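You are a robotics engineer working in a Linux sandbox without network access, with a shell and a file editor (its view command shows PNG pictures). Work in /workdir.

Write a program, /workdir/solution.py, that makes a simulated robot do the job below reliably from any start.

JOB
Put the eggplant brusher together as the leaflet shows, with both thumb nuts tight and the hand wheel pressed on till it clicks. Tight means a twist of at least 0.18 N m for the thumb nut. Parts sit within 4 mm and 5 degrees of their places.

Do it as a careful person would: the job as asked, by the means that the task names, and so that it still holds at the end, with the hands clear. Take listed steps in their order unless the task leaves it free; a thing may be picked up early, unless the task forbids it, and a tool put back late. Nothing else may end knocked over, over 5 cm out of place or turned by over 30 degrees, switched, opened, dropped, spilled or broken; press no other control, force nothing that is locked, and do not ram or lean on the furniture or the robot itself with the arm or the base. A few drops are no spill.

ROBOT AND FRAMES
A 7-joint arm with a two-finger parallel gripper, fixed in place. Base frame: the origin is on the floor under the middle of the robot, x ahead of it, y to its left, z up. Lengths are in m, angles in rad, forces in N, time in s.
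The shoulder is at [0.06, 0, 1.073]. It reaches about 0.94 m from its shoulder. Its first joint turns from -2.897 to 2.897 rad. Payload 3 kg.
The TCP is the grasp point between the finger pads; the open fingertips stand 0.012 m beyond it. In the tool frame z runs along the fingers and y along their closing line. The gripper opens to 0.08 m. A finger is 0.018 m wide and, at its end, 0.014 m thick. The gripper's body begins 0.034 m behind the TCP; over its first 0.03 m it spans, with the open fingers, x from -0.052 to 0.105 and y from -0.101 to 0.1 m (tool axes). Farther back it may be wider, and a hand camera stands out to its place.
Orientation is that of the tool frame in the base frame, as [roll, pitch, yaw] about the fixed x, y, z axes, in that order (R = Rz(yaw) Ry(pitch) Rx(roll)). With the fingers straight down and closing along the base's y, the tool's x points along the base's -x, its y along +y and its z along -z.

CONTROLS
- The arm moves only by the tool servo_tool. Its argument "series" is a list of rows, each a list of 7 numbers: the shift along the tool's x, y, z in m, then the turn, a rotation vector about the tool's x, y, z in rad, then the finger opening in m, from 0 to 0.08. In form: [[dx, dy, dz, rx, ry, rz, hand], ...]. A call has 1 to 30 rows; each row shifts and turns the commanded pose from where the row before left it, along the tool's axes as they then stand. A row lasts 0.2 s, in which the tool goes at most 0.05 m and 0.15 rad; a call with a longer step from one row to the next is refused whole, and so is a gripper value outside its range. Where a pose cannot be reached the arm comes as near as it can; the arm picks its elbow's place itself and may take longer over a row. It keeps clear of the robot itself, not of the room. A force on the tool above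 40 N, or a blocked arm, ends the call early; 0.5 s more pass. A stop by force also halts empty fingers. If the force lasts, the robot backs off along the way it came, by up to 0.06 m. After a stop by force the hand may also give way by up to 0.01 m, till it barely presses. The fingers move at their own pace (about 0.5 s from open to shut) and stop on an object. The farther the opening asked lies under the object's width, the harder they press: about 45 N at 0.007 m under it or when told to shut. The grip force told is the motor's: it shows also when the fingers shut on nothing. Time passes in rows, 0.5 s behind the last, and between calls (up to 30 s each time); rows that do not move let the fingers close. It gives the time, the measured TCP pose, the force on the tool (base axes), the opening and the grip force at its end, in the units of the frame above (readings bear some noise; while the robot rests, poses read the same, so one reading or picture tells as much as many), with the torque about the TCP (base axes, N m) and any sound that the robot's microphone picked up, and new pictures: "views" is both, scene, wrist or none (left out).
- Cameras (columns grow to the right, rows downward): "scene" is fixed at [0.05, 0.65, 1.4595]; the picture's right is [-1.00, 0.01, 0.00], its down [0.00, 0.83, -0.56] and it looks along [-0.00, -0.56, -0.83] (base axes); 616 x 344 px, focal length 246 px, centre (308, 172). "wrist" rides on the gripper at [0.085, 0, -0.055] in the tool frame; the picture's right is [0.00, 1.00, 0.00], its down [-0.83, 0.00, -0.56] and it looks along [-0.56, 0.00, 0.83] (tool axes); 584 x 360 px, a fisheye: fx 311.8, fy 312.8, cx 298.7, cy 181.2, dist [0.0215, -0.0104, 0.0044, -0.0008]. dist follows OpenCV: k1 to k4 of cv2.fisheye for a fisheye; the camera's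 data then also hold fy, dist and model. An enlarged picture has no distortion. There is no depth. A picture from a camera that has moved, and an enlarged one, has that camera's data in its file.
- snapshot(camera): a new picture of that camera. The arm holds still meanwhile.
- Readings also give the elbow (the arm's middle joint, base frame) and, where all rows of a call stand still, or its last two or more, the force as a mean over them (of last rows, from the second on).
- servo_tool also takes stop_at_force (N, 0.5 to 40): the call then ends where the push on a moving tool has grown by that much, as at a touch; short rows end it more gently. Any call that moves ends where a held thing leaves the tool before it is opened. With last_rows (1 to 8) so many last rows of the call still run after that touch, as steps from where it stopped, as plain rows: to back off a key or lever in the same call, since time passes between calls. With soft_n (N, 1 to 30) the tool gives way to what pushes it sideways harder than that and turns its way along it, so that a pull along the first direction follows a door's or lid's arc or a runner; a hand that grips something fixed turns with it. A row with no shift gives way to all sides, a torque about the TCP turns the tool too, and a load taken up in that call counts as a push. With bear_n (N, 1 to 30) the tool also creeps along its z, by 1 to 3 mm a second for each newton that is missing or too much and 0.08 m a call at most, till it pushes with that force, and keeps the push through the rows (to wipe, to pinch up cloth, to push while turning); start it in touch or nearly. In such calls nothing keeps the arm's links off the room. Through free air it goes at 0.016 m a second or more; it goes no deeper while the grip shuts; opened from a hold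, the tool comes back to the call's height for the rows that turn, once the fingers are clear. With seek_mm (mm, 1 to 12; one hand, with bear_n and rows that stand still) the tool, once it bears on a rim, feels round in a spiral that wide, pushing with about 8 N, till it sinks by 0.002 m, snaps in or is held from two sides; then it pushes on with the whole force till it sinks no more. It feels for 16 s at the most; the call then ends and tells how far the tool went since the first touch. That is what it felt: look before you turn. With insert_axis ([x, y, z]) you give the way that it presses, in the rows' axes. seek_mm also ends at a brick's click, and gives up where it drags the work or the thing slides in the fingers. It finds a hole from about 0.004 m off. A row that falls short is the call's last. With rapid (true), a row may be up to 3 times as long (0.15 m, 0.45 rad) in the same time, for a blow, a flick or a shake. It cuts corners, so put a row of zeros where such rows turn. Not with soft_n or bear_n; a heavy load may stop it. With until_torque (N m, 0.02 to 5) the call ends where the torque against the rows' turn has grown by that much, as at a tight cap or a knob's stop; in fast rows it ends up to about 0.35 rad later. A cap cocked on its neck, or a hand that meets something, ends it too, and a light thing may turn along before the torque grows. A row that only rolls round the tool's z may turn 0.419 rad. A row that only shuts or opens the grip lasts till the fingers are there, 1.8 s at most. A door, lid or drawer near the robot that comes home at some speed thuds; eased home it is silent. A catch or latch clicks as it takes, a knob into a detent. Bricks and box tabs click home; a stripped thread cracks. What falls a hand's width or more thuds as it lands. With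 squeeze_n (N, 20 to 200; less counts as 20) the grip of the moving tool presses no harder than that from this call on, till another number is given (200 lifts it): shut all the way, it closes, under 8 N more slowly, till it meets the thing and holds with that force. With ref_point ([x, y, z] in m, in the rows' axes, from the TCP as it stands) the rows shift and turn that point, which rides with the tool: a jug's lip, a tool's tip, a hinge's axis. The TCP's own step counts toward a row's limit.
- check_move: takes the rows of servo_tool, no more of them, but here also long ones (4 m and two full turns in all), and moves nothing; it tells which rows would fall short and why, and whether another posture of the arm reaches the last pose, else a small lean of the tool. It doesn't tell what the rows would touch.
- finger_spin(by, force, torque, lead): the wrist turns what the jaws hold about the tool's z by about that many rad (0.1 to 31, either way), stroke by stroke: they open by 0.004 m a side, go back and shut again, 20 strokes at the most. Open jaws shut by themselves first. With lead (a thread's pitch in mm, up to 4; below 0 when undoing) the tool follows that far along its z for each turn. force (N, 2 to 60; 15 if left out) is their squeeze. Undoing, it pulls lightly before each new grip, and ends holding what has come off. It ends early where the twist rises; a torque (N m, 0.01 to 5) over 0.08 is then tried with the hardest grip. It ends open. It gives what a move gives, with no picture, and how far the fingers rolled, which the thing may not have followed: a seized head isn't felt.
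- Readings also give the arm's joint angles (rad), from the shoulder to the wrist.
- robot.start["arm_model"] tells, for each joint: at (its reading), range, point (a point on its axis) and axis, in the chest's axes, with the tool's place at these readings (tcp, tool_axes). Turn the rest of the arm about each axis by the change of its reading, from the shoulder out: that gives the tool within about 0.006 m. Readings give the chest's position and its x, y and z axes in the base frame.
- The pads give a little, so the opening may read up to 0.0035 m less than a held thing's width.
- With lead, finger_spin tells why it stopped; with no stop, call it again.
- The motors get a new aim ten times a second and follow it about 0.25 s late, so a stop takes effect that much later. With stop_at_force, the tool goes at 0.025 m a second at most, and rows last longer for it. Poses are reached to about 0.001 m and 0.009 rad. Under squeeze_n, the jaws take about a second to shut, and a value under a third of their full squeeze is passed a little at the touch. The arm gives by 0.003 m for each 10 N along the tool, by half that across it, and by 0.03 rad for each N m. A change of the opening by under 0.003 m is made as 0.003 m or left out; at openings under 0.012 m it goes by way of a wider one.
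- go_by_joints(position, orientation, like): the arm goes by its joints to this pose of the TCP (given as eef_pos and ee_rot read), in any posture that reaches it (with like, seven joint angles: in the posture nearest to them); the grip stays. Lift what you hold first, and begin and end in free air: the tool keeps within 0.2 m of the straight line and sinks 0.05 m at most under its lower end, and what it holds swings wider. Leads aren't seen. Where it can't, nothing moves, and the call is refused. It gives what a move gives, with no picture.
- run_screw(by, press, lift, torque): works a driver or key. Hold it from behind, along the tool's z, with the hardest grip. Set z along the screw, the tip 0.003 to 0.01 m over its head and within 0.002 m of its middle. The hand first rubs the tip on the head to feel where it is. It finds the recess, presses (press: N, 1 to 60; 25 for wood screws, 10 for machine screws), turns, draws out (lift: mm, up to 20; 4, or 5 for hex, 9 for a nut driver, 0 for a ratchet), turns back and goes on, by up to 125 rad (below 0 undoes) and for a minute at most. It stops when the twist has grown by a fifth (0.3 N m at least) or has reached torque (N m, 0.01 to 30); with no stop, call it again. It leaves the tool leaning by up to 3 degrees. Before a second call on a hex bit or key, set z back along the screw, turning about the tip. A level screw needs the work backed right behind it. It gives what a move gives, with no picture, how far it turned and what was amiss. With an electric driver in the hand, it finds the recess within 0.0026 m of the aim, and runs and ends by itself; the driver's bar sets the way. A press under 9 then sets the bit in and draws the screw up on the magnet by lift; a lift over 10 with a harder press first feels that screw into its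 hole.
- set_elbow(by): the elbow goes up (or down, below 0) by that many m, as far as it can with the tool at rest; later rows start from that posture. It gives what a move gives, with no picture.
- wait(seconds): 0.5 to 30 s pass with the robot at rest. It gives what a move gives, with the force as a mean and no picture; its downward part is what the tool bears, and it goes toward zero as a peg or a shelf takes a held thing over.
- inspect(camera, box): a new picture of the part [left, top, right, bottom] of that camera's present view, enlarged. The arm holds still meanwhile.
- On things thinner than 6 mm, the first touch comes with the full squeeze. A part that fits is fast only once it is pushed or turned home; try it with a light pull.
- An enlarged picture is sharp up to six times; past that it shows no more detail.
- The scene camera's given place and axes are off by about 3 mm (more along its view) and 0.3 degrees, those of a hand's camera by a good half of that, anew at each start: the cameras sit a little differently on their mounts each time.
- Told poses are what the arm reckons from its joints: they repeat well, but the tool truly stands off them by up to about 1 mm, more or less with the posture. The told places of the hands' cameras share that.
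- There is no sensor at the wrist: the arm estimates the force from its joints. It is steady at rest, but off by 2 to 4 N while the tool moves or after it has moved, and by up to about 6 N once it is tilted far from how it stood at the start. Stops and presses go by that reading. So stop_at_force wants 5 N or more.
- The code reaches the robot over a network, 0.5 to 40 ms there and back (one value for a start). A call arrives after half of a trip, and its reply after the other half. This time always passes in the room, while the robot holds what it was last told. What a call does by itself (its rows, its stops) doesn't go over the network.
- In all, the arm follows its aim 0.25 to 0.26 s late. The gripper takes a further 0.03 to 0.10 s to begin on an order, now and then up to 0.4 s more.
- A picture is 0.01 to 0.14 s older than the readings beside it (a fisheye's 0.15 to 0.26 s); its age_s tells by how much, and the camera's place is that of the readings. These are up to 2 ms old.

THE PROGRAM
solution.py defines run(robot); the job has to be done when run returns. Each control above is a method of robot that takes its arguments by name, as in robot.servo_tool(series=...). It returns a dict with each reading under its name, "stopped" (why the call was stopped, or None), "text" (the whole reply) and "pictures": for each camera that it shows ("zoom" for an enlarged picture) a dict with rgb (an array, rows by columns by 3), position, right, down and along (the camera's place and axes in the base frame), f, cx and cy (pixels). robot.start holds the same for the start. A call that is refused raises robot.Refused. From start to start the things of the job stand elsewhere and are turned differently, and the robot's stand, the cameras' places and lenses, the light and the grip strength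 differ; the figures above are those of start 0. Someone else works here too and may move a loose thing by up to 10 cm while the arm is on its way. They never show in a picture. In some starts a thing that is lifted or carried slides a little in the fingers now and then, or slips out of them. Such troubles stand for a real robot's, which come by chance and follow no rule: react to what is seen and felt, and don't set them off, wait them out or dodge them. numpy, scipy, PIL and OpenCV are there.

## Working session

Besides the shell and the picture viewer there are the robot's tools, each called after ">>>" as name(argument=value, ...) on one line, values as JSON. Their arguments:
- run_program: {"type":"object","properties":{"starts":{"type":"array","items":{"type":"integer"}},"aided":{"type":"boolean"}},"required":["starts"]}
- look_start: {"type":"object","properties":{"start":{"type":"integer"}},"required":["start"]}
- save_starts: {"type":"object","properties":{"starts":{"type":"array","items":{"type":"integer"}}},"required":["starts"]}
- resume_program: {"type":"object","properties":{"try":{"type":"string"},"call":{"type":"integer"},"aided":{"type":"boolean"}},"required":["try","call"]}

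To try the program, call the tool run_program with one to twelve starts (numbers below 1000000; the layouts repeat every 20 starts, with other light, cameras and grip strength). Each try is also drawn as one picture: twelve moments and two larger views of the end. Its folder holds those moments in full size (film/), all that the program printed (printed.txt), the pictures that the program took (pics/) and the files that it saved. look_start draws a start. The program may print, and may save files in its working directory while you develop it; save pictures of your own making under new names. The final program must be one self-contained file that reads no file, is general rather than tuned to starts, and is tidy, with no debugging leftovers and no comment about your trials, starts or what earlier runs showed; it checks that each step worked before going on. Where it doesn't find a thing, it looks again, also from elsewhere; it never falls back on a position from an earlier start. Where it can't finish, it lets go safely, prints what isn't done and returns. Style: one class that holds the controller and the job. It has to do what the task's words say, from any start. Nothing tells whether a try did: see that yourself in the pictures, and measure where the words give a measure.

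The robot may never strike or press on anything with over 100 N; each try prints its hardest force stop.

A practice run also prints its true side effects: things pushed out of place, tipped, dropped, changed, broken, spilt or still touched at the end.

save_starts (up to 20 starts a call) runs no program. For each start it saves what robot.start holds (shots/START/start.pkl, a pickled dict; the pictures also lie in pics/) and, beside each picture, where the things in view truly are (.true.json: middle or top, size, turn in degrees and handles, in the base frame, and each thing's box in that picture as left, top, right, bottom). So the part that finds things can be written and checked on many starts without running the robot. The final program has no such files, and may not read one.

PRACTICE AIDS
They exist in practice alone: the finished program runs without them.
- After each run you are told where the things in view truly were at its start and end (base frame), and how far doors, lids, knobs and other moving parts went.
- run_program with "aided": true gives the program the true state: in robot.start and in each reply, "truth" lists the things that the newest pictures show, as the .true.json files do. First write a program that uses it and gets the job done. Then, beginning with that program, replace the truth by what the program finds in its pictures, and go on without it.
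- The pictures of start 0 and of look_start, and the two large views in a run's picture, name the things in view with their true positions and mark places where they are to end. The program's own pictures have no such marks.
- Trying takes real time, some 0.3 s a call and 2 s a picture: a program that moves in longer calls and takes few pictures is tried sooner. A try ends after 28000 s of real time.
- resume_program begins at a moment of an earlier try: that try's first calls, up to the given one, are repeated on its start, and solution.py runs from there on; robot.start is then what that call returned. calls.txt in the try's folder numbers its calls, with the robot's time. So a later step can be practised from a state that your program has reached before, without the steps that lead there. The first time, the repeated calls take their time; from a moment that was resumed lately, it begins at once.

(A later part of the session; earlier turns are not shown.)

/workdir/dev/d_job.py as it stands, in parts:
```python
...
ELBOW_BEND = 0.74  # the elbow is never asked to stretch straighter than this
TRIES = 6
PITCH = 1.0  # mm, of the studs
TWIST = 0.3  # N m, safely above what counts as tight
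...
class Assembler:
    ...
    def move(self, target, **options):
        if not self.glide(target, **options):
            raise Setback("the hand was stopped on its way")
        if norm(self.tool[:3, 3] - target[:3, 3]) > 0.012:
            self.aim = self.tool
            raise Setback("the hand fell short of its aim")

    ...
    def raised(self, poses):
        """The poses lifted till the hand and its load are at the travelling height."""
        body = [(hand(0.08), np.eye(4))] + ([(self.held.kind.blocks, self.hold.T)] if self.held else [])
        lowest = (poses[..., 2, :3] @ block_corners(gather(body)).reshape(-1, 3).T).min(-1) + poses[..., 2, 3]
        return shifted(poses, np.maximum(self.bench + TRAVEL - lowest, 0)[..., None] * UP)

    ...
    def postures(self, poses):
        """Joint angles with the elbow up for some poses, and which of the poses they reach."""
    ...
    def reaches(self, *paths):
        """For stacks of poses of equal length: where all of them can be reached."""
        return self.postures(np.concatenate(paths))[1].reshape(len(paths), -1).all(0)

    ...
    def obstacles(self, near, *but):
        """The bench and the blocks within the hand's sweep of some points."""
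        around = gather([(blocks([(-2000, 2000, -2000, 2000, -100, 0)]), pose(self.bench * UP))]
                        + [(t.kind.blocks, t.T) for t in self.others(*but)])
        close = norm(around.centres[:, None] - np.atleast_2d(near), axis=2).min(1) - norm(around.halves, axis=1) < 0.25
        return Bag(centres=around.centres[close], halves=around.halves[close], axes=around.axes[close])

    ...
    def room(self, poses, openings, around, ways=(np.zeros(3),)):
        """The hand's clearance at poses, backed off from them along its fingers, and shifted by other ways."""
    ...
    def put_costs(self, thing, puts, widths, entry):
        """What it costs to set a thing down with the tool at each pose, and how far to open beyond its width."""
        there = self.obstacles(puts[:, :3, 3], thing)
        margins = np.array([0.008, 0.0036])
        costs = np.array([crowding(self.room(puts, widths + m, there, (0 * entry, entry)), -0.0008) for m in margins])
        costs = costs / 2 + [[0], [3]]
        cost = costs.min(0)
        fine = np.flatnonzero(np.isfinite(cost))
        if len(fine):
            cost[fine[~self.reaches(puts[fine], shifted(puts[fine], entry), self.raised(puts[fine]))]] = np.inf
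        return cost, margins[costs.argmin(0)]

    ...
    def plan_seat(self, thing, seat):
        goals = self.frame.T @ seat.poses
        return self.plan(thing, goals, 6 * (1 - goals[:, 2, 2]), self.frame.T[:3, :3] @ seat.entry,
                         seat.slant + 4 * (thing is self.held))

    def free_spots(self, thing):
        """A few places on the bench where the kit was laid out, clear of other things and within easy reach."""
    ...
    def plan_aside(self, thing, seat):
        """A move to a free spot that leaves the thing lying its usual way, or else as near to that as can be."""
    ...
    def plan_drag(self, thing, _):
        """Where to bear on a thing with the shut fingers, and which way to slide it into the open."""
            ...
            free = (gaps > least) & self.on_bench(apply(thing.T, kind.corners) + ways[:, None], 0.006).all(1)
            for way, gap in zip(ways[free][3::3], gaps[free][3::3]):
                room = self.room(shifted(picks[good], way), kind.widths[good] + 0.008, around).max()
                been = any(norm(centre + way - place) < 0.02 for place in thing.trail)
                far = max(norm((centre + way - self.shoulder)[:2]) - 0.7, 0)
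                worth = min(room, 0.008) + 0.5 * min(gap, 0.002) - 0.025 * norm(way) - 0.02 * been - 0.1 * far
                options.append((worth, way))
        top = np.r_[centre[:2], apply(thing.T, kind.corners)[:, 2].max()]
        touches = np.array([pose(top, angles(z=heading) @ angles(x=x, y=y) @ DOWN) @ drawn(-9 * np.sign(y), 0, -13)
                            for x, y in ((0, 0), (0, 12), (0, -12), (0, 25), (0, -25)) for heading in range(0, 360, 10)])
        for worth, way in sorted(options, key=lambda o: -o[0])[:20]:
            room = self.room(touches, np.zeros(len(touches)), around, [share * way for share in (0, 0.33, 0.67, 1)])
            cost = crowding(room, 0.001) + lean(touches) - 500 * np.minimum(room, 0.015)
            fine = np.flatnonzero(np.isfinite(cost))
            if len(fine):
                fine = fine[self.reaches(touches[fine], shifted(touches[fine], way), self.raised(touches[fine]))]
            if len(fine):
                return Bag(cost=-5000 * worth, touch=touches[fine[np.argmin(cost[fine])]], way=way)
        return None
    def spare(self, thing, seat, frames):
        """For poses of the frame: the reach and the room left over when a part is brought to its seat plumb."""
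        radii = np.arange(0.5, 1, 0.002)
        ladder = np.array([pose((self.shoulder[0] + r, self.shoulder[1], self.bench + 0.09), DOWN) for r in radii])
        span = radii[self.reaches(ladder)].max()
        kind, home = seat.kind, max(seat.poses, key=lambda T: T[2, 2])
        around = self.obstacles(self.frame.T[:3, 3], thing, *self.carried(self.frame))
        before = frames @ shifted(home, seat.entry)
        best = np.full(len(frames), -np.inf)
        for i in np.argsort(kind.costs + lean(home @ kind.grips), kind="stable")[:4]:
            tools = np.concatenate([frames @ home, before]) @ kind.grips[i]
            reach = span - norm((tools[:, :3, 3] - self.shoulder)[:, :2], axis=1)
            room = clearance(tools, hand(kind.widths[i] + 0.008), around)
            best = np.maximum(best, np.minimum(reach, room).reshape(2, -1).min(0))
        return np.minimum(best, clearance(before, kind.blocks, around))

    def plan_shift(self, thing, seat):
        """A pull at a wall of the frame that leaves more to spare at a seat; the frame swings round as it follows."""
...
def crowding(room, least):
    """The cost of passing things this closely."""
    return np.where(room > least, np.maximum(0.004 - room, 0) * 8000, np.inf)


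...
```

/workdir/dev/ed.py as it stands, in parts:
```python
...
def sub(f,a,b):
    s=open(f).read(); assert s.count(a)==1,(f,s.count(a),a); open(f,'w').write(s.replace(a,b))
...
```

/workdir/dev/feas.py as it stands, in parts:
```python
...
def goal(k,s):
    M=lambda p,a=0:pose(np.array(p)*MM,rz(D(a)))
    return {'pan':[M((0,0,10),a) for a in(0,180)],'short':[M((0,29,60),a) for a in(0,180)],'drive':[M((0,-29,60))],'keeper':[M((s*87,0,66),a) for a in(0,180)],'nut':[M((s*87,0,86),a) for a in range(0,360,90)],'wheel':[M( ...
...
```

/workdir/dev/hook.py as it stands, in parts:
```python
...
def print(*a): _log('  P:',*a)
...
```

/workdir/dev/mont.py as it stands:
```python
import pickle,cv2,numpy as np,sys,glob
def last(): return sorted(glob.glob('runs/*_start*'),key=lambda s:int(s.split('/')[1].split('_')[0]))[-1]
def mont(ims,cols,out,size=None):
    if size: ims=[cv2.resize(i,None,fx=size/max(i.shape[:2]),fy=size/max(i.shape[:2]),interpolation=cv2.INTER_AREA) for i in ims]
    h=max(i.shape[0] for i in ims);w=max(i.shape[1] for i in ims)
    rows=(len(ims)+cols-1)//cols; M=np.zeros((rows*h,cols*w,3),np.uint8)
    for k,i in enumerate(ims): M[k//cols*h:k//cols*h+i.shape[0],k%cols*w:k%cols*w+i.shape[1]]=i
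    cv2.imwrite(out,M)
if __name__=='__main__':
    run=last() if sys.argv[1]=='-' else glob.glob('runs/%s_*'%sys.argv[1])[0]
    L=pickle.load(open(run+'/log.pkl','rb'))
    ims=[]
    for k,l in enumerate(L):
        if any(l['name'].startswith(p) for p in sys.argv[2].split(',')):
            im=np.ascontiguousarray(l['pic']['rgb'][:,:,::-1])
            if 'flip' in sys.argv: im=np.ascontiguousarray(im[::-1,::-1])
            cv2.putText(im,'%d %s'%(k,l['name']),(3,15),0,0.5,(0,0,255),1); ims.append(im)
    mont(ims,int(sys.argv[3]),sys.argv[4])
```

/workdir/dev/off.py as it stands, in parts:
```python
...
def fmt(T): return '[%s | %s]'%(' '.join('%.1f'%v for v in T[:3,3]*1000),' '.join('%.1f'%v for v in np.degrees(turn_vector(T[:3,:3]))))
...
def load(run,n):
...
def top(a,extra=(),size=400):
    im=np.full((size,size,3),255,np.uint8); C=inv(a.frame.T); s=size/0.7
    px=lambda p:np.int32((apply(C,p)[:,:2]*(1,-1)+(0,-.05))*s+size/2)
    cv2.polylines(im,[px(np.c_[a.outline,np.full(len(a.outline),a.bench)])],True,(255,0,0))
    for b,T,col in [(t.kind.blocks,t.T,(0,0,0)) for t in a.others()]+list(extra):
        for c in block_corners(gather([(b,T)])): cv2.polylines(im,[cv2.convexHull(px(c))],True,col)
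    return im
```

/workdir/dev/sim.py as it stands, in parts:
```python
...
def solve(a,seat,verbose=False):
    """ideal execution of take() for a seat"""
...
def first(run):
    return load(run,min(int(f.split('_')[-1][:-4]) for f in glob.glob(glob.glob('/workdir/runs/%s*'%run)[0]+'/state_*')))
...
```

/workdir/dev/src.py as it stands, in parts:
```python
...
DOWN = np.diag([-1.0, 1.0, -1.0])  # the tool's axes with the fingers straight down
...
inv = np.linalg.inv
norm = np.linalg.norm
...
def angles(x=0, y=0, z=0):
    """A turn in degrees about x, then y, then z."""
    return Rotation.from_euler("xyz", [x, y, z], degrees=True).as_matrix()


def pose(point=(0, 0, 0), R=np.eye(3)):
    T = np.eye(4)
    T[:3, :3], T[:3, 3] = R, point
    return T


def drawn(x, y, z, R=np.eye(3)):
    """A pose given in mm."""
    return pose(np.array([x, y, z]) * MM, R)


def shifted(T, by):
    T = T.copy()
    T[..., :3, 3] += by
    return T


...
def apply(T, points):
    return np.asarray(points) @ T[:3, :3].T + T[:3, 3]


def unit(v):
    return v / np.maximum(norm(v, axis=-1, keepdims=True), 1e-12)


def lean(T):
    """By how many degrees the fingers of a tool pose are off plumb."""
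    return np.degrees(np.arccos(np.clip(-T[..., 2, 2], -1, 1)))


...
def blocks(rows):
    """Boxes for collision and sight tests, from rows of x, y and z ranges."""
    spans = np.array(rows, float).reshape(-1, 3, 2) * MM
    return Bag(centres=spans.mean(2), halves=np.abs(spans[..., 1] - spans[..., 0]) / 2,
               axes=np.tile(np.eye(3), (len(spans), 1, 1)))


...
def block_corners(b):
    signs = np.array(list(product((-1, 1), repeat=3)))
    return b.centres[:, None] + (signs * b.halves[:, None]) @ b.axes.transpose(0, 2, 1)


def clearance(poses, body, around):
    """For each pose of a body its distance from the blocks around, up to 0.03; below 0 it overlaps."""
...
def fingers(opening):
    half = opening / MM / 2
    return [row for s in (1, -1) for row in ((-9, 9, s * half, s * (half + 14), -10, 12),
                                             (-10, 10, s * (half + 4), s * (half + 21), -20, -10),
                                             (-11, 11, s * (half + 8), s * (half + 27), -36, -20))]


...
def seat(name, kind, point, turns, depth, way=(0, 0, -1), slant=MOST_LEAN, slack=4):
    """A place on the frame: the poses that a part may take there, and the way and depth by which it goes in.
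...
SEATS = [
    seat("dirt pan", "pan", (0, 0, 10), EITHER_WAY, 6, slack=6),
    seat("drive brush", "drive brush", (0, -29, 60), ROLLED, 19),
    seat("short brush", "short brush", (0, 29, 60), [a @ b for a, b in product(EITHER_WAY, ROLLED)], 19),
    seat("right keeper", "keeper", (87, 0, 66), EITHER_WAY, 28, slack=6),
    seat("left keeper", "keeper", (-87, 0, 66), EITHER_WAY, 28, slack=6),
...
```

```bash
cd /workdir && cat dev/off.py && cat dev/hook.py | head -150 && cat dev/lg.sh
```

```text
import pickle,glob,sys,os,time; sys.path.insert(0,'/workdir/dev')
exec(''.join(open('/workdir/dev/%s.py'%n).read() for n in('a_geometry','b_parts','c_vision','d_job')))
from mont import mont
def raw(run): return pickle.load(open(glob.glob('/workdir/runs/%s*'%run)[0]+'/views.pkl','rb'))
def view_of(d):
    t=d['told']; v=make_view(dict(rgb=d['rgb'],position=t[:3,3],right=t[:3,0],down=t[:3,1],along=t[:3,2],f=d['f'],cx=d['centre'][0]+.5,cy=d['centre'][1]+.5),d['gains'],inv(t)@d['T'],d['near']); v.d=d; return v
def views(run,lo=0,hi=1e9): return [view_of(d) for d in raw(run) if 'rgb' in d and lo<=d['n']<=hi]
def things(v,*but): return [Bag(name=n,kind=PARTS.get(n) or (LEAFLET if n=='leaflet' else ROLLER_REST),T=T,seat=None) for n,T in v.d['things'] if n not in but]
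def fmt(T): return '[%s | %s]'%(' '.join('%.1f'%v for v in T[:3,3]*1000),' '.join('%.1f'%v for v in np.degrees(turn_vector(T[:3,:3]))))
def draw(view,items):
    im=np.ascontiguousarray(view.rgb[:,:,::-1]).copy()
    for kind,T,col in items:
        for u in project(view,apply(T,kind.points[visible_edges(view,kind,T,[])])): cv2.circle(im,(int(u[0]*16),int(u[1]*16)),12,col,-1,cv2.LINE_AA,4)
    return im
def hsv(v): return cv2.cvtColor(cv2.GaussianBlur(v.rgb.astype(np.float32),(0,0),1.0)*v.d['gains'],cv2.COLOR_RGB2HSV)
def load(run,n):
    d=pickle.load(open(glob.glob('/workdir/runs/%s*'%run)[0]+'/state_%d.pkl'%n,'rb')); st=pickle.load(open('/workdir/shots/0/start.pkl','rb'))
    a=Assembler(Bag(start=st)); d.pop('n')
    for t,(T,seat,home,dropped) in zip(a.things,d.pop('things')):
        t.T,t.home,t.dropped=T,home,dropped; t.seat=next((x for x in SEATS if x.name==seat),None)
        if t.seat: a.frame.kind=joined(a.frame.kind,t.kind,home)
    a.leaflet.T=d.pop('leaflet'); a.fixtures=[Bag(name='roller rest',kind=ROLLER_REST,T=T) for T in d.pop('fixtures')]
    a.area=hull(np.vstack([apply(t.T,t.kind.corners) for t in a.things[:-2] if t.T is not None])); vars(a).update(d)
    if apply(inv(a.board.T),a.centre)[1]<0: a.board.T=a.board.T@pose(R=angles(z=180))
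    return a
def top(a,extra=(),size=400):
    im=np.full((size,size,3),255,np.uint8); C=inv(a.frame.T); s=size/0.7
    px=lambda p:np.int32((apply(C,p)[:,:2]*(1,-1)+(0,-.05))*s+size/2)
    cv2.polylines(im,[px(np.c_[a.outline,np.full(len(a.outline),a.bench)])],True,(255,0,0))
    for b,T,col in [(t.kind.blocks,t.T,(0,0,0)) for t in a.others()]+list(extra):
        for c in block_corners(gather([(b,T)])): cv2.polylines(im,[cv2.convexHull(px(c))],True,col)
    return im

# ======== development hook ========
import time as _time, pickle as _pickle, traceback as _tb, os as _os
_LOG=open('log.txt','w'); _N=[0]; _T0=_time.process_time(); _VIEWS=[]; _TRUTH={}
_NAME={'frame':'brusher frame','guard':'splash guard','wheel':'hand wheel','pan':'dirt pan','keeper':'bearing keeper','nut':'thumb nut','board':'fittings board','packet':'seed packet'}
def _log(*a): _LOG.write(" ".join(map(str,a))+"\n"); _LOG.flush()
def _fmt(T): return '[%s | %s]'%(' '.join('%.1f'%v for v in T[:3,3]*1000),' '.join('%.1f'%v for v in np.degrees(turn_vector(T[:3,:3]))))
def _draw(view,items,tag):
    im=np.ascontiguousarray(view.rgb[:,:,::-1]).copy()
    for kind,T,col in items:
        for u in project(view,apply(T,kind.points[visible_edges(view,kind,T,[])])): cv2.circle(im,(int(u[0]*16),int(u[1]*16)),14,col,-1,cv2.LINE_AA,4)
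    _N[0]+=1; cv2.putText(im,'%d %s'%(_N[0],tag),(3,15),0,0.55,(0,0,255),2); cv2.imwrite('d%03d_%s.jpg'%(_N[0],tag.replace(' ','_')),im)
def _err(t):
    c=apply(t.T,t.kind.middle); tr=[x for x in _TRUTH.get(_NAME.get(t.name,t.name),[])]
    if not tr: return ''
    x=min(tr,key=lambda x:norm(c-x['centre'])); return 'err %s'%np.round((c-x['centre'])*1000,1)
class _Robot:
    def __init__(s,r): s.r=r; s.start=r.start; s.Refused=r.Refused; s.n=0
    def __getattr__(s,name):
        def f(**k):
            s.n+=1
            try: rep=getattr(s.r,name)(**k)
            except s.r.Refused as e: _log('   #%d %s REFUSED %s'%(s.n,name,e)); raise
            if rep.get('truth'):
                d={}
                for t in rep['truth']:
                    if 'size' in t: d.setdefault(t['name'],[]).append(t)
                _TRUTH.update(d)
            if rep.get('stopped') and 'as much as was asked' not in rep['stopped']: _log('   #%d %s STOP %s'%(s.n,name,rep['stopped']))
            extra=[l for l in rep.get('text','').split('\n') if l.split(':')[0] not in('clock','eef_pos','ee_rot','force','ft_torque','finger_gap','finger_force','joint angles','elbow','chest position','chest axes',"joints allow a turn about the tool's z of",'stops so far','mean force','') and not l.startswith('stopped')]
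            if name=='finger_spin': extra+=['j %s z %.4f gap %.1f'%(np.round(rep['joint angles'],2),rep['eef_pos'][2],rep['finger_gap']*1000)]+[l for l in rep['text'].split('\n') if l.startswith('joints allow')]
            if extra and name not in('inspect','snapshot'): _log('   #%d %s: %s'%(s.n,name,' / '.join(extra)[:400]))
            return rep
        return f
_LAST=[]
def print(*a): _log('  P:',*a)
def _wrap(name,after=None,before=None,quiet=False):
    old=getattr(Assembler,name)
    def new(self,*a,**k):
        t=_time.process_time(); n=self.robot.n; b=before(self,*a) if before else None
        if not quiet and name not in('plan_seat','plan_aside','plan_drag','plan_shift'): _LAST[:]=[]
        try: r=old(self,*a,**k)
        except Setback as e:
            _log('%s #%d-%d SETBACK %s'%(name,n,self.robot.n,e))
            if after and name in('locate','survey','confirm','still_there'): after(self,None,b,*a)
            raise
        x=after(self,r,b,*a) if after else ''
        if x is not None: _log(('  ' if quiet else '')+'%s #%d-%d %.1fs'%(name,n,self.robot.n,_time.process_time()-t),x)
        return r
    setattr(Assembler,name,new)
def _drawall(s,t,tag):
    for v in _LAST: _draw(v,[(x.kind,x.T,(255,0,255) if x is t or t is None else (255,255,0)) for x in s.others() if x.name not in('leaflet','roller rest') and (t is None or x is t or not x.seat)],tag)
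def _after_locate(s,r,b,t):
    _drawall(s,t,'loc '+t.name)
    return '%s tilt %.1f z %.1f %s d%d'%(t.name,np.degrees(np.arccos(min(t.T[2,2],1))),(t.T[2,3]-s.bench)*1000,_err(t),_N[0]) if t.T is not None else ''
def _after_survey(s,r,b,*a):
    _drawall(s,None,'survey')
    return ' '.join('%s:%s'%(t.name[:3],'?' if t.T is None else '%.0f'%norm(np.array(_err(t)[5:-1].split() or [0],float))) for t in s.things if not t.seat)+' d%d'%_N[0]
def _after_plan(s,p,b,t,*a):
    if t is s.held and p: return None
    return t.name+(' none' if not p else ' cost %.0f lean %.0f/%.0f at %s margin %.1f/%.1f'%(p.cost,lean(t.T@p.grip),lean(p.goal@p.grip),np.round(p.grip[:3,3]*1000),p.margin*1000,p.release*1000))
_FITS=[]
_oldfit=fit_edges
def fit_edges(*a,**k):
    r=_oldfit(*a,**k); _FITS.append(r); del _FITS[:-12]; return r
def _after_hold(s,r,b,*a):
    P=s.tool; T=P@b; now=P@s.hold.seen; d=inv(P)@now@inv(T)@P
    _draw(_LAST[-1],[(s.held.kind,T,(0,255,0)),(s.held.kind,now,(255,0,255))],'hold '+s.held.name)
    return '%s gap %.1f %s q%.2f d%d'%('REF' if a else 'SLID' if norm(d[:3,3])>.0012 or norm(turn_vector(d[:3,:3]))>.03 else 'firm',s.state['finger_gap']*1000,_fmt(d),r,_N[0])
_FIT=[None]
def _after_rem(s,fit,b,t,views,spread):
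    _FIT[0]=fit
    if fit.denied: return 'DENIED %s f%.2f q%.2f seen %.2f'%(t.name,fit.filled,fit.quality,fit.seen)
def _fs(): f=_FIT[0]; return 'q%.2f f%.2f seen %.2f d%d'%(f.quality,f.filled,f.seen,_N[0])
def _after_frame(s,r,b,*a):
    _draw(_LAST[-1],[(s.frame.kind,s.frame.T,(255,0,255))],'frame'); return _fmt(inv(b)@s.frame.T)+_fs()
def _after_there(s,r,b,t):
    _draw(_LAST[-1],[(t.kind,_FIT[0].T,(255,0,255))],'there'); return _fmt(inv(t.T)@_FIT[0].T)+_fs()
def _after_confirm(s,r,b,t,seat,home):
    if s.frame.T is None: return ''
    _drawall(s,t,'confirm '+t.name); x='%s %s %s'%(seat.name,_fmt(inv(s.frame.T@home)@_FIT[0].T),_fs())
    if not t.seat: _log('   '+x)
    return x
for _n,_f in dict(find_frame=None,calibrate=lambda s,r,b:'bench %.4f mount %s %s'%(s.bench,_fmt(s.mount),_err(s.frame)),survey=_after_survey,locate=_after_locate,plan_seat=_after_plan,plan_aside=_after_plan,plan_drag=lambda s,r,b,*a:r and 'way %s lean %.0f cost %.0f'%(np.round(r.way*1000),lean(r.touch),r.cost),plan_shift=lambda s,r,b,*a:r and 'worth %.1f at %s move %s'%(r.worth*1000,np.round(r.grip[:3,3]*1000),_fmt(inv(s.frame.T)@r.move@s.frame.T)),shift_frame=lambda s,r,b,*a:_fmt(s.frame.T),pick=None,insert=lambda s,r,b,*a:'short %.1f force %s'%(s.shortfall(*a)*1000,s.state['force']),set_down=None,drag=None,tighten=None,press_on=lambda s,r,b,*a:'short %.1f force %s heard %s'%(s.shortfall(*a)*1000,s.state['force'],s.state.get('heard')),confirm=_after_confirm,recover=None).items():
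    if hasattr(Assembler,_n): _wrap(_n,_f)
_wrap('check_hold',_after_hold,lambda s,*a:s.hold.seen,True); _wrap('sight_frame',_after_frame,lambda s,*a:s.frame.T,True); _wrap('still_there',_after_there,None,True); _wrap('remeasure',_after_rem,None,True)
_oldpic=Assembler.picture
def _pic(s,*a):
    v=_oldpic(s,*a)
    if v:
        _LAST.append(v)
        if KEEP: _VIEWS.append(dict(n=s.robot.n,T=v.T,told=v.told,f=v.f,centre=v.centre,rgb=v.rgb,near=v.near,tool=s.tool,gains=s.gains,held=s.held and (s.held.name,s.hold.T),things=[(t.name,t.T) for t in s.others()],load=[t.name for t in s.things if t.seat],outline=s.outline,bench=s.bench,truth=dict(_TRUTH)))
    return v
Assembler.picture=_pic
_oldfp=Assembler.fit_part
def _fp(s,seat):
    if KEEP and not s.held:
        d={k:getattr(s,k) for k in('mount','bench','outline','centre','area','gains','camera','arm','chest','shoulder','lens','aim','opening')}
        d['things']=[(t.T,t.seat and t.seat.name,t.home,t.dropped) for t in s.things]; d['leaflet']=s.leaflet.T; d['fixtures']=[f.T for f in s.fixtures]; d['n']=s.robot.n
        _pickle.dump(d,open('state_%d.pkl'%s.robot.n,'wb'))
    _log('--- %s try %d at #%d'%(seat.name,s.tries,s.robot.n))
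    if not any(t.seat is seat for t in s.things): return _oldfp(s,seat)
Assembler.fit_part=_fp
def _resume(robot,path):
    d=_pickle.load(open(path,'rb')); robot.start=dict(robot.start); robot.start.setdefault('arm_model',d['arm']); robot.start['pictures']={'wrist':d['lens']}; robot.start.setdefault('chest position',d['chest'])
    a=Assembler(robot); robot.n=d.pop('n')
    for t,(T,seat,home,dropped) in zip(a.things,d.pop('things')):
        t.T,t.home,t.dropped=T,home,dropped; t.seat=next((x for x in SEATS if x.name==seat),None)
        if t.seat: a.frame.kind=joined(a.frame.kind,t.kind,home)
    a.leaflet.T=d.pop('leaflet'); a.fixtures=[Bag(name='roller rest',kind=ROLLER_REST,T=T) for T in d.pop('fixtures')]
    a.area=hull(np.vstack([apply(t.T,t.kind.corners) for t in a.things[:-2] if t.T is not None])); vars(a).update(d); a.set_up=lambda:None; return a
RESUME=None
def run(robot):
    a=_resume(_Robot(robot),RESUME) if RESUME else Assembler(_Robot(robot))
    try: a.assemble()
    except Exception: _log(_tb.format_exc()); __import__('builtins').print(_tb.format_exc()[-200:])
    finally:
        _log('calls',a.robot.n,'cpu %.0f'%(_time.process_time()-_T0))
        if KEEP: _pickle.dump(_VIEWS,open('views.pkl','wb'))
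KEEP=True
#!/bin/sh
# lg.sh run [extra grep -v pattern] [width]
for d in /workdir/runs/$1*; do echo "== $d"; grep -v "^  still_there #[0-9-]* [0-9]\|^  sight_frame #[0-9-]* [0-9]\|^find_frame\|^  P: The \|^pick #[0-9-]* [0-9]\|^recover\|s firm gap\|s REF gap.*q0.[5-9]\|^  P: \|^ *File \|^ *[~^]${2:+\\|$2}" $d/log.txt | sed 's/ [0-9.]*s / /; s/  */ /g' | cut -c1-${3:-200}; done
```

```bash
cd /workdir && cat runs/031_start252/printed.txt | tail -20; grep -n -- '--- splash' runs/031_start252/log.txt; awk '/--- splash guard try 0/,/--- splash guard try 2/' runs/031_start252/log.txt | cut -c1-220 | head -70
```

```text
134:--- splash guard try 0 at #372
144:--- splash guard try 1 at #393
157:--- splash guard try 2 at #422
170:--- splash guard try 3 at #451
183:--- splash guard try 4 at #480
196:--- splash guard try 5 at #509
--- splash guard try 0 at #372
locate #372-379 1.1s guard tilt 0.0 z 7.7 err [-0.1  0.7  0.6] d88
plan_seat #379-379 0.9s guard cost 31 lean 15/15 at [55.  0. 72.] margin 12.0/8.0
  still_there #382-384 0.1s [0.8 -0.3 -0.0 | -0.0 -0.2 -0.4]q0.98 f0.72 seen 0.74 d89
  check_hold #387-389 0.3s REF gap 5.1 [-0.1 0.5 0.5 | -0.0 0.0 0.2] q0.65 d90
pick #379-390 0.4s 
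plan_seat #390-390 0.0s guard none
  P: the guard does not sit well in the fingers
  check_hold #391-393 0.6s firm gap 5.1 [-0.0 0.2 0.1 | 0.0 -0.5 0.1] q0.65 d91
recover #390-393 0.6s 
--- splash guard try 1 at #393
plan_seat #393-393 0.0s guard none
  check_hold #394-396 0.3s firm gap 5.1 [0.1 -0.1 0.2 | 0.2 -0.1 -0.1] q0.68 d92
set_down #393-401 0.4s 
locate #401-408 0.9s guard tilt 0.0 z 7.6 err [-0.8  0.8  0.6] d94
plan_seat #408-408 0.6s guard cost 21 lean 15/15 at [-35.   0.  72.] margin 12.0/8.0
  still_there #411-413 0.1s [-1.2 0.2 -0.2 | -0.0 -0.2 0.0]q0.90 f0.70 seen 0.90 d95
  check_hold #416-418 0.9s REF gap 5.1 [-0.3 0.5 0.5 | -0.0 -0.1 0.2] q0.62 d96
pick #408-419 1.1s 
plan_seat #419-419 0.0s guard none
  P: the guard does not sit well in the fingers
  check_hold #420-422 1.0s firm gap 5.1 [-0.4 -0.1 -0.2 | 0.1 -0.0 0.0] q0.59 d97
recover #419-422 1.0s 
--- splash guard try 2 at #422
```

```bash
cd /workdir && cat > /tmp/t1.py <<'E'
exec(open('/workdir/dev/off.py').read())
a=load('031_start252',372); g=a.guard; seat=SEATS[-1]
p=a.plan_seat(g,seat); print(p and (p.cost,p.grip[:3,3],lean(p.goal@p.grip)))
put=p.goal@p.grip; entry=a.frame.T[:3,:3]@seat.entry
for T in (put,shifted(put,entry),a.raised(put)):
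    j,f=a.postures(T[None]); print(np.round(j,2),f, norm((T[:3,3]-a.shoulder)[:2]))
print(a.spare(g,seat,a.frame.T[None])); p=a.plan_shift(g,seat); print(p and (p.worth,fmt(inv(a.frame.T)@p.move@a.frame.T)))
E
python3 /tmp/t1.py; awk '/--- left thumb nut try 0/,/--- left thumb nut try 2/' runs/031_start248/log.txt | cut -c1-220 | head -40; cat dev/show.py
```

```text
(np.float64(30.54419133522568), array([0.055, 0.   , 0.072]), np.float64(15.004763310228558))
[[ 0.69  1.2  -0.    0.76 -0.28  1.17  1.56]] [ True] 0.8061662243506175
[[ 0.69  1.12 -0.    0.76 -0.27  1.24  1.54]] [ True] 0.8062805832067793
[[ 0.69  1.11 -0.    0.76 -0.27  1.25  1.53]] [ True] 0.8061662243506175
[-0.01006381]
(np.float64(0.0111), '[-0.4 -15.2 -0.0 | 0.0 -0.0 8.5]')
--- left thumb nut try 0 at #272
locate #272-279 1.9s nut tilt 0.0 z -0.0 err [0.  0.4 0.8] d65
plan_seat #279-279 0.1s nut none
plan_aside #279-279 2.6s nut none
  P: the nut can't be brought to lie so that it can be taken
recover #279-279 0.0s 
--- left thumb nut try 1 at #279
locate #279-286 1.4s nut tilt 0.0 z -0.0 err [-0.1  0.8  0.8] d67
plan_seat #286-286 0.1s nut none
plan_aside #286-286 1.8s nut none
  P: the nut can't be brought to lie so that it can be taken
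recover #286-286 0.0s 
--- left thumb nut try 2 at #286
import sys,glob,cv2; sys.path.insert(0,'/workdir/dev')
from mont import mont
# show.py run(e.g. 013_start19) first last cols size [tag]
d=glob.glob('/workdir/runs/%s*'%sys.argv[1])[0]; sel=sys.argv[2]
fs=sorted(glob.glob(d+'/d[0-9]*.jpg')); num=lambda f:int(f.split('/')[-1][1:4])
if sel[0].isdigit():
    want=[]
    for p in sel.split(','):
        a,*b=p.split('-'); want+=range(int(a),int((b or [a])[0])+1)
    fs=[f for f in fs if num(f) in want]
else: fs=[f for f in fs if sel in f]
mont([cv2.imread(f) for f in fs],int(sys.argv[3]),'/workdir/v/a.png',int(sys.argv[4])); print(len(fs))
```

```bash
cd /workdir && python3 dev/show.py 031_start248 64-67 2 420 && cat > /tmp/t1.py <<'E'
exec(open('/workdir/dev/off.py').read())
a=load('031_start248',286); n=[t for t in a.things if t.name=='nut' and not t.seat][0]
print(fmt(inv(a.frame.T)@n.T), fmt(inv(a.board.T)@n.T), fmt(inv(a.frame.T)@a.board.T))
cv2.imwrite('/workdir/v/b.png',top(a,size=700))
E
python3 /tmp/t1.py
```

```text
4
[105.3 -101.1 0.0 | -0.1 -0.0 47.4] [-9.7 81.5 0.6 | 0.0 0.0 43.0] [121.2 -181.6 -0.5 | -0.0 -0.1 4.4]
```

View /workdir/v/a.png

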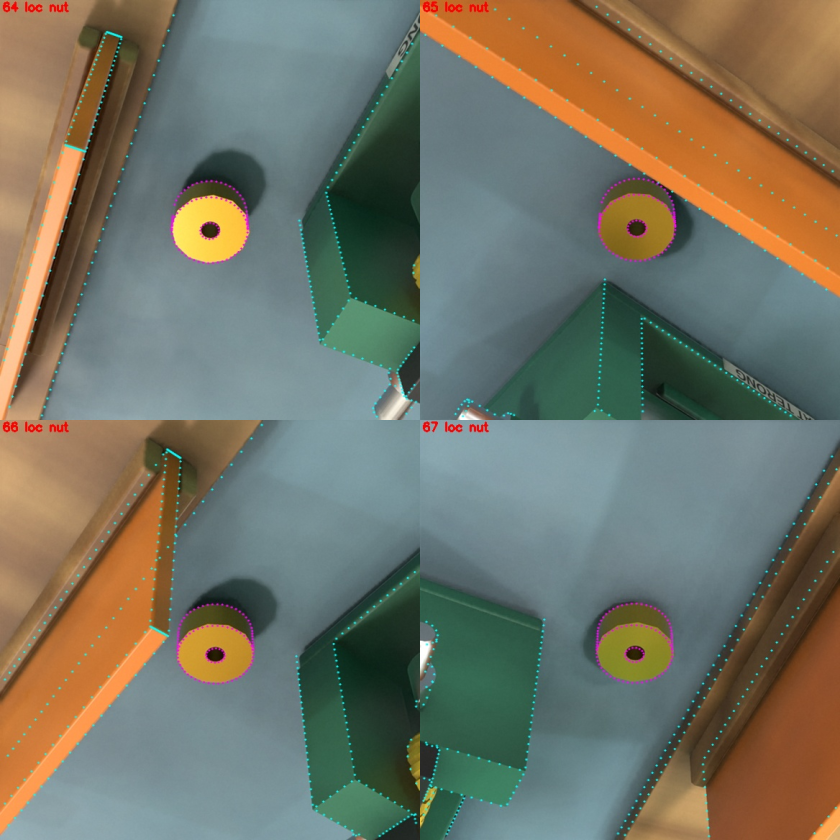

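View /workdir/v/b.png

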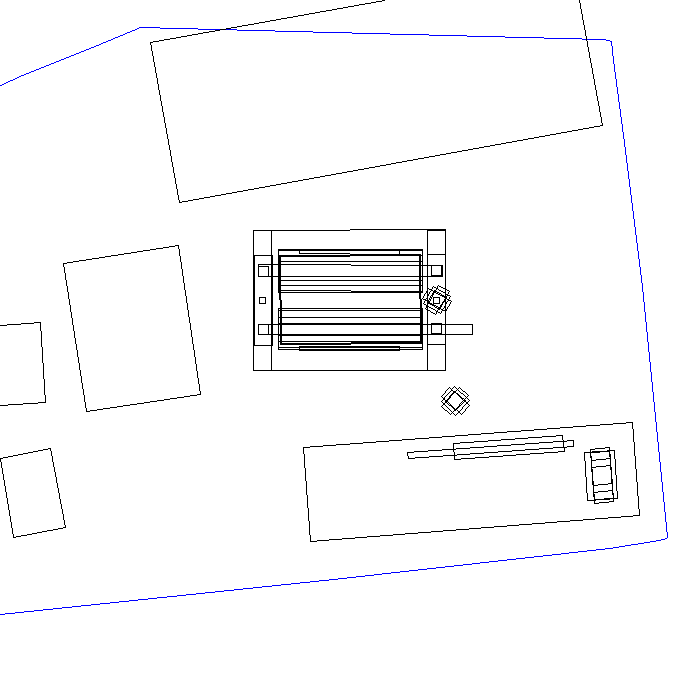

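```bash
cd /workdir && cat dev/sim.py dev/sim2.py dev/ed.py dev/lay.py; ls runs | tr '\n' ' '
```

```text
exec(open('/workdir/dev/off.py').read())
def solve(a,seat,verbose=False):
    """ideal execution of take() for a seat"""
    loose=[t for t in a.things if t.kind is seat.kind and not t.seat and t.T is not None]; steps=[]
    for _ in range(8):
        t=min(loose,key=lambda t:a.urgency(t,seat)) if len(loose)>1 else loose[0]
        cost,act,p=a.next_move(t,seat)
        if not p: return steps+['STUCK']
        n=act.__name__
        if n=='fetch':
            t.seat,t.home=seat,seat.poses[p.index]; return steps+['ok%.0f'%p.cost]
        if n=='shift_frame': m=inv(a.frame.T)@p.move@a.frame.T; a.frame.T=p.move@a.frame.T; steps.append('shift%s/%.0f'%(np.round(m[:2,3]*1000),np.degrees(turn_vector(m[:3,:3]))[2]))
        if n=='lay_aside': t.T=resting(t.kind,levelled(t.kind,p.goal)[:3,:3],apply(p.goal,t.kind.middle),a.bench); steps.append('aside%.0f'%p.cost)
        if n=='drag': t.trail.append(apply(t.T,t.kind.middle)); t.T=shifted(t.T,p.way); steps.append('drag%.0f/%.0f'%(norm(p.way)*1000,p.cost))
    return steps+['LOOP']
def first(run):
    return load(run,min(int(f.split('_')[-1][:-4]) for f in glob.glob(glob.glob('/workdir/runs/%s*'%run)[0]+'/state_*')))
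if __name__=='__main__':
    for run in sys.argv[1:]:
        a=first(run); t0=time.time(); print(run,[' '.join(solve(a,s)) for s in SEATS],'%.0fs'%(time.time()-t0),flush=True)
exec(open('/workdir/dev/sim.py').read().split("if __name__")[0])
rng=np.random.default_rng(int(sys.argv[1])); name=sys.argv[2]; N=int(sys.argv[3]); fails=[]; res=[]
RESTS={'keeper':[np.eye(3),np.eye(3),angles(y=90),angles(y=-90),angles(y=180)],'nut':[np.eye(3),angles(y=90),angles(y=180)],'wheel':[np.eye(3),angles(y=90),angles(y=-90)],'short brush':[np.eye(3)],'drive brush':[np.eye(3)],'pan':[np.eye(3)]}
for it in range(N):
    run='025_start22%d'%rng.integers(1,7); a=first(run)
    seat=[s for s in SEATS if s.kind is PARTS[name]][0]
    for s in SEATS[:SEATS.index(seat)]:
        t=[t for t in a.things if t.kind is s.kind and not t.seat][0]; t.seat,t.home=s,max(s.poses,key=lambda T:T[2,2])
    ts=[t for t in a.things if t.kind is seat.kind]; t=ts[0]
    for o in ts[1:]: o.T=None
    while True:
        k=rng.integers(len(RESTS[name])); p=apply(a.frame.T,(rng.uniform(-.25,.25),rng.uniform(-.22,.1),0)); R=angles(z=rng.uniform(0,360))@RESTS[name][k]
        around=a.obstacles(p,t); T=resting(t.kind,R,p,a.bench)
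        if (np.abs(apply(inv(a.board.T),apply(T,t.kind.corners))[:,:2])<(.165,.047)).all(): T=shifted(T,.008*UP)
        loc=apply(inv(a.frame.T),p)
        if clearance(shifted(T,.0035*UP)[None],t.kind.blocks,around)[0]>.002 and a.on_bench(apply(T,t.kind.corners),.01).all() and norm((p-a.shoulder)[:2])<.85: break
    t.T=T; r=solve(a,seat); res.append(len(r))
    if not r[-1].startswith('ok') or len(r)>4: print(run[-3:],'rest',k,np.round(loc[:2]*1000),'yaw %.0f'%np.degrees(np.arctan2(*(inv(a.frame.T)@T)[1::-1,1])),'r %.2f'%norm((p-a.shoulder)[:2]),' '.join(r),flush=True)
print(name,np.bincount(res))
V='/workdir/dev/c_vision.py'; P='/workdir/dev/b_parts.py'; J='/workdir/dev/d_job.py'; G='/workdir/dev/a_geometry.py'; H='/workdir/dev/hook.py'
def sub(f,a,b):
    s=open(f).read(); assert s.count(a)==1,(f,s.count(a),a); open(f,'w').write(s.replace(a,b))
def between(f,a,b,new):
    """replace from the start of a up to (not including) b"""
    s=open(f).read(); assert s.count(a)==1,(f,s.count(a),a); i=s.index(a); j=s.index(b,i+1) if b else len(s); open(f,'w').write(s[:i]+new+s[j:])
import pickle,json,numpy as np
def truth(s):
    T={}
    for c in ['scene','wrist']:
        for t in json.load(open(f'shots/{s}/pics/000_{c}.true.json'))['things']:
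            T[(t['name'],tuple(t['centre']))]=t
    return list(T.values())
if __name__=='__main__':
  names=set()
  for s in range(20):
    T=truth(s); names|={(t['name'],tuple(t.get('size',()))) for t in T}
    print(s,' | '.join('%s %.2f %.2f %d'%(t['name'].split()[-1][:5] if 'brush' not in t['name'].split()[-1] else t['name'][:5],*t['centre'][:2],t['yaw'])+('*' if t['name'] in('thumb nut','bearing keeper') and t['foot_top_z'][0]>0.742 else '')+(' T%d'%t['tilt'] if t['tilt'] not in(0,90) else '') for t in T if t['name'].split()[-1] in('frame','pan','brush','keeper','guard','nut','wheel')))
  print(sorted(names))
002_start1 003_start19 004_start19 005_start19 006_start19 007_start18 008_start12 009_start19 010_start19 011_start101 011_start103 011_start106 011_start108 011_start109 011_start111 011_start112 011_start114 011_start115 011_start117 012_start19 013_start0 014_start0 015_start0 016_start0 017_start0 018_start0 019_start201 019_start202 019_start203 019_start204 019_start205 019_start206 019_start207 019_start208 019_start209 019_start210 020_start0 021_start0 022_start0 023_start0 024_start0 025_start221 025_start222 025_start223 025_start224 025_start225 025_start226 026_start221 027_start222 028_start222 029_start241 029_start243 029_start244 029_start245 030_start244 031_start247 031_start248 031_start249 031_start250 031_start251 031_start252 
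```

```bash
cd /workdir && cat > /tmp/e.py <<'E'
exec(open('/workdir/dev/ed.py').read())
sub(J,'''        touches = np.array([pose(top, angles(z=heading) @ angles(x=x, y=y) @ DOWN) @ drawn(-9 * np.sign(y), 0, -13)
                            for x, y in ((0, 0), (0, 12), (0, -12), (0, 25), (0, -25)) for heading in range(0, 360, 10)])
''','''        leans = [(0, 0)] + [s * np.array(a) for a in ((0, 6), (0, 12), (0, 25), (12, 0), (22, 0)) for s in (1, -1)]
        touches = np.array([pose(top, angles(z=heading) @ angles(x=x, y=y) @ DOWN)
                            @ drawn(-9 * np.sign(y), -12 * np.sign(x), -13)
                            for x, y in leans for heading in range(0, 360, 10)])
''')
E
python3 /tmp/e.py; cat > /tmp/t1.py <<'E'
exec(open('/workdir/dev/sim.py').read().split("if __name__")[0])
for x,y in ((12,0),(-12,0),(0,12),(0,-12)):
    T=pose((0,0,0),angles(x=x,y=y)@DOWN)@drawn(-9*np.sign(y),-12*np.sign(x),-13)
    c=apply(T,block_corners(blocks(fingers(0))).reshape(-1,3)); print(x,y,np.round(c[c[:,2].argsort()[:2]]*1000,1).tolist())
a=load('031_start248',286); n=[t for t in a.things if t.name=='nut' and not t.seat][0]
t0=time.time(); p=a.plan_drag(n,None); print(p and (p.way,lean(p.touch),p.cost),time.time()-t0)
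print(solve(a,SEATS[6]))
E
python3 /tmp/t1.py
```

```text
12 0 [[9.0, -25.6, -4.4], [-9.0, -25.6, -4.4]]
-12 0 [[9.0, 25.6, -4.4], [-9.0, 25.6, -4.4]]
0 12 [[17.8, 0.0, -2.8], [17.8, 14.0, -2.8]]
0 -12 [[-17.8, 14.0, -2.8], [-17.8, 0.0, -2.8]]
None 10.837501287460327
['STUCK']
```

```bash
cd /workdir && sed -i 's/@ drawn(-9 \* np.sign(y), -12 \* np.sign(x), -13)/@ drawn(9 * np.sign(y), 12 * np.sign(x), -13)/' dev/d_job.py && sed -i 's/drawn(-9\*np.sign(y),-12\*np.sign(x),-13)/drawn(9*np.sign(y),12*np.sign(x),-13)/' /tmp/t1.py && python3 /tmp/t1.py
```

```text
12 0 [[9.0, -2.2, 0.6], [-9.0, -2.2, 0.6]]
-12 0 [[9.0, 2.2, 0.6], [-9.0, 2.2, 0.6]]
0 12 [[0.2, 0.0, 1.0], [0.2, 14.0, 1.0]]
0 -12 [[-0.2, 14.0, 1.0], [-0.2, 0.0, 1.0]]
(array([ 0.04045085, -0.02938926,  0.        ]), np.float64(12.000000000000018), np.float64(-18.610026574748183)) 2.109640598297119
['drag50/-19', 'ok0']
```

```bash
cd /workdir && cat > /tmp/e.py <<'E'
exec(open('/workdir/dev/ed.py').read())
sub(J,'''        costs = np.array([crowding(self.room(puts, widths + m, there, (0 * entry, entry)), -0.0008) for m in margins])
        costs = costs / 2 + [[0], [3]]
        cost = costs.min(0)
        fine = np.flatnonzero(np.isfinite(cost))
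        if len(fine):
            cost[fine[~self.reaches(puts[fine], shifted(puts[fine], entry), self.raised(puts[fine]))]] = np.inf
''','''        least, reserve = (-0.0018, 0) if thing is self.held else (-0.0008, RESERVE)
        costs = np.array([crowding(self.room(puts, widths + m, there, (0 * entry, entry)), least) for m in margins])
        costs = costs / 2 + [[0], [3]]
        cost = costs.min(0)
        fine = np.flatnonzero(np.isfinite(cost))
        if len(fine):
            far = shifted(puts[fine], reserve * unit((puts[fine, :3, 3] - self.shoulder) * (1, 1, 0)))
            cost[fine[~self.reaches(far, shifted(far, entry), self.raised(far))]] = np.inf
''')
sub(J,'''        span = radii[self.reaches(ladder)].max()
''','''        span = radii[self.reaches(ladder)].max() - RESERVE
''')
sub(J,'''TRIES = 6
''','''RESERVE = 0.004  # reach kept in hand, since a part never sits in the fingers quite as planned
TRIES = 6
''')
E
python3 /tmp/e.py; (python3 dev/sim.py 031_start247 031_start248 031_start249 031_start250 031_start251 031_start252 > /tmp/s1.txt &  python3 dev/sim.py 025_start221 025_start222 025_start223 025_start224 025_start225 025_start226 > /tmp/s2.txt; wait); cat /tmp/s1.txt /tmp/s2.txt
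```

```text
031_start247 ['ok10', 'ok3', 'ok30', 'ok23', 'drag80/-17 ok20', 'ok11', 'ok11', 'ok23', 'ok1'] 15s
031_start248 ['ok25', 'ok2', 'ok33', 'ok8', 'ok100', 'ok12', 'drag65/-11 ok12', 'ok16', 'ok0'] 13s
031_start249 ['ok10', 'ok2', 'ok34', 'ok9', 'drag65/-35 ok7', 'ok9', 'ok32', 'ok16', 'ok1'] 12s
031_start250 ['ok10', 'ok2', 'ok18', 'ok15', 'drag110/-2 ok32', 'ok11', 'aside60 ok0', 'ok19', 'ok1'] 12s
031_start251 ['ok23', 'ok2', 'ok29', 'ok7', 'aside65 ok6', 'ok34', 'drag50/-22 aside43 ok0', 'ok24', 'ok0'] 15s
031_start252 ['ok45', 'ok2', 'ok15', 'ok7', 'aside38 ok6', 'ok4', 'aside39 ok0', 'ok18', 'ok49'] 8s
025_start221 ['aside36 aside35 aside35 aside35 aside35 aside35 aside35 aside35 LOOP', 'ok2', 'ok15', 'ok7', 'ok26', 'ok11', 'ok45', 'ok31', 'shift[ -9. -31.]/13 ok1'] 19s
025_start222 ['ok11', 'ok2', 'ok27', 'ok7', 'drag110/-27 ok30', 'ok2', 'ok15', 'ok16', 'ok0'] 11s
025_start223 ['ok10', 'ok2', 'ok15', 'ok7', 'shift[ 20. -20.]/-3 shift[ 8. -3.]/-1 ok70', 'ok10', 'drag95/-14 aside38 ok0', 'shift[-43.  23.]/-3 ok18', 'ok0'] 20s
025_start224 ['ok10', 'ok2', 'ok33', 'ok6', 'drag140/-5 ok19', 'ok13', 'ok57', 'ok16', 'shift[ -3. -17.]/-8 ok0'] 10s
025_start225 ['ok10', 'ok2', 'ok32', 'ok6', 'drag65/-5 aside256 ok60', 'ok6', 'ok11', 'ok24', 'ok0'] 5s
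025_start226 ['ok10', 'ok2', 'ok23', 'ok8', 'ok40', 'ok10', 'aside23 ok0', 'ok16', 'ok0'] 6s
```

```bash
cd /workdir && cat > /tmp/t1.py <<'E'
exec(open('/workdir/dev/sim.py').read().split("if __name__")[0])
a=first('025_start221'); t=[t for t in a.things if t.name=='pan'][0]; s=SEATS[0]
print(fmt(t.T),fmt(a.frame.T))
for RESERVE in (0,0.004):
    p=a.plan_seat(t,s); print(p and (p.cost,p.grip[:3,3],lean(p.goal@p.grip),lean(t.T@p.grip)), a.spare(t,s,a.frame.T[None]))
p=a.plan_aside(t,s); t.T=p.goal; print(fmt(t.T))
for RESERVE in (0,0.004):
    p=a.plan_seat(t,s); print(p and (p.cost,p.grip[:3,3],lean(p.goal@p.grip),lean(t.T@p.grip)), a.spare(t,s,a.frame.T[None]))
goals=a.frame.T@s.poses; entry=a.frame.T[:3,:3]@s.entry
print(clearance(shifted(goals, entry), t.kind.blocks, a.obstacles(goals[:, :3, 3], t)))
cv2.imwrite('/workdir/v/b.png',top(a,size=500))
E
python3 /tmp/t1.py; grep -n "pan" runs/025_start221/log.txt | head -12;  grep -n "pan" runs/029_start241/log.txt | head -12
```

```text
[835.1 281.5 738.6 | 1.4 0.6 62.8] [695.6 424.9 740.0 | -0.1 0.1 -53.0]
None [0.01503187]
None [0.01503187]
[795.6 265.5 740.0 | 0.0 0.0 90.0]
None [0.01503187]
None [0.01503187]
[0.0075 0.0075]
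3:survey #22-32 10.2s fra:1 gua:2 boa:8 whe:5 dri:1 sho:1 pan:1 kee:1 kee:2 nut:1 nut:1 pac:1 pac:2 d3
4:--- dirt pan try 0 at #32
5:locate #32-39 1.1s pan tilt 0.0 z -2.3 err [ 0.1 -0.2 -2.3] d5
6:plan_seat #39-39 1.0s pan none
7:plan_aside #39-39 0.6s pan cost 35 lean 0/0 at [-70. -20.  19.] margin 12.0/8.0
14:locate #61-68 0.9s pan tilt 0.0 z 1.4 err [ 0.3  0.2 -0.7] d11
15:plan_seat #68-68 0.5s pan cost 9 lean 0/0 at [  0. -44.  20.] margin 12.0/8.0
24:confirm #96-103 0.5s dirt pan [-0.0 -0.1 -0.5 | -0.1 -0.6 0.3] q0.90 f0.86 seen 1.98 d19
3:survey #22-32 10.4s fra:0 gua:3 boa:8 whe:10 dri:0 sho:1 pan:3 kee:3 kee:2 nut:2 nut:1 pac:1 pac:1 d3
4:--- dirt pan try 0 at #32
5:locate #32-39 0.9s pan tilt 0.0 z -0.4 err [-0.   0.5 -0.5] d5
6:plan_seat #39-39 0.9s pan none
7:plan_aside #39-39 0.6s pan cost 35 lean 0/0 at [-70. -20.  19.] margin 12.0/8.0
14:locate #61-68 0.9s pan tilt 0.0 z 1.8 err [ 0.2 -0.3 -0.3] d11
15:plan_seat #68-68 0.3s pan cost 17 lean 0/0 at [-15. -44.  20.] margin 12.0/8.0
25:confirm #95-102 0.6s dirt pan [-1.0 -0.8 0.7 | 0.0 -0.2 -0.2] q0.98 f0.87 seen 1.98 d20
26:  P: The dirt pan is in place.
```

```bash
cd /workdir && cat > /tmp/t1.py <<'E'
exec(open('/workdir/dev/sim.py').read().split("if __name__")[0])
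ims=[]
for run in ('025_start221','029_start241'):
    a=first(run); t=[t for t in a.things if t.name=='pan'][0]; s=SEATS[0]
    sp=a.free_spots(t); print(np.round(sp,3),[norm((p-a.shoulder)[:2]) for p in sp])
    p=a.plan_aside(t,s); print(fmt(p.goal))
    ims.append(top(a,[(blocks([(-5,5,-5,5,0,5)]),pose(q),(0,0,255)) for q in sp]+[(t.kind.blocks,p.goal,(0,160,0)),(blocks([(-3,3,-3,3,0,5)]),pose((0.3,0.2,.74)),(255,0,255))],size=450))
cv2.imwrite('/workdir/v/b.png',np.hstack(ims))
E
python3 /tmp/t1.py
```

```text
[[0.796 0.266 0.74 ]
 [0.836 0.306 0.74 ]] [np.float64(0.7818696148067545), np.float64(0.8334234598339804)]
[795.6 265.5 740.0 | 0.0 0.0 90.0]
[[0.795 0.266 0.74 ]
 [0.835 0.306 0.74 ]] [np.float64(0.7814242027400742), np.float64(0.8329881627002985)]
[794.8 265.6 739.9 | 0.0 0.0 90.0]
```

View /workdir/v/b.png

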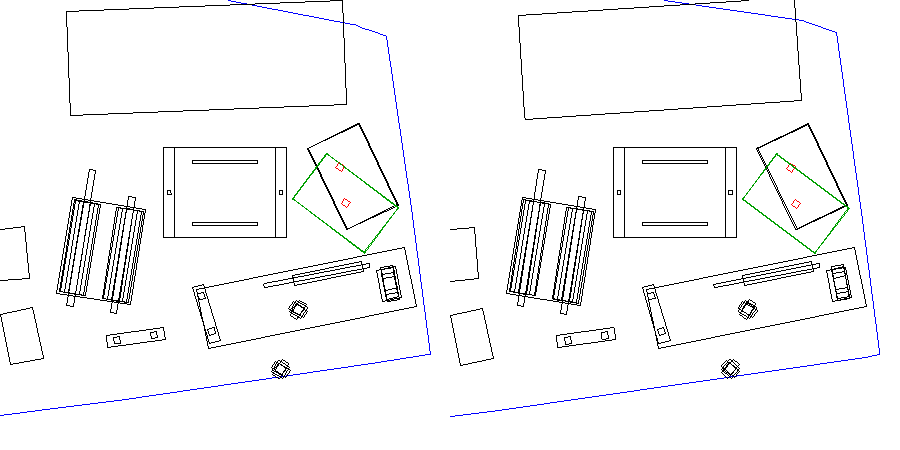

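```bash
cd /workdir && cat > /tmp/t1.py <<'E'
import cv2,numpy as np
ims=[cv2.imread('/workdir/shots/%d/pics/000_scene.png'%s) for s in (1,3,8,14)]
cv2.imwrite('/workdir/v/b.png',np.vstack([np.hstack(ims[:2]),np.hstack(ims[2:])]))
E
python3 /tmp/t1.py; python3 dev/lay.py | tail -1
```

```text
[('bearing keeper', (0.018, 0.09, 0.02)), ('brown mailer front wall', ()), ('brown mailer right front ear', ()), ('brown mailer right inner wall', ()), ('brown mailer right outer wall', ()), ('brown mailer right wall top', ()), ('brusher frame', (0.192, 0.14, 0.102)), ('dirt pan', (0.141, 0.089, 0.022)), ('drive brush', (0.042, 0.042, 0.214)), ('fittings board', (0.33, 0.094, 0.024)), ('hand wheel', (0.054, 0.054, 0.019)), ('roller rest', (0.116, 0.15, 0.013)), ('seed packet', (0.052, 0.08, 0.018)), ('short brush', (0.042, 0.042, 0.183)), ('splash guard', (0.166, 0.005, 0.085)), ('thumb nut', (0.027, 0.027, 0.016))]
```

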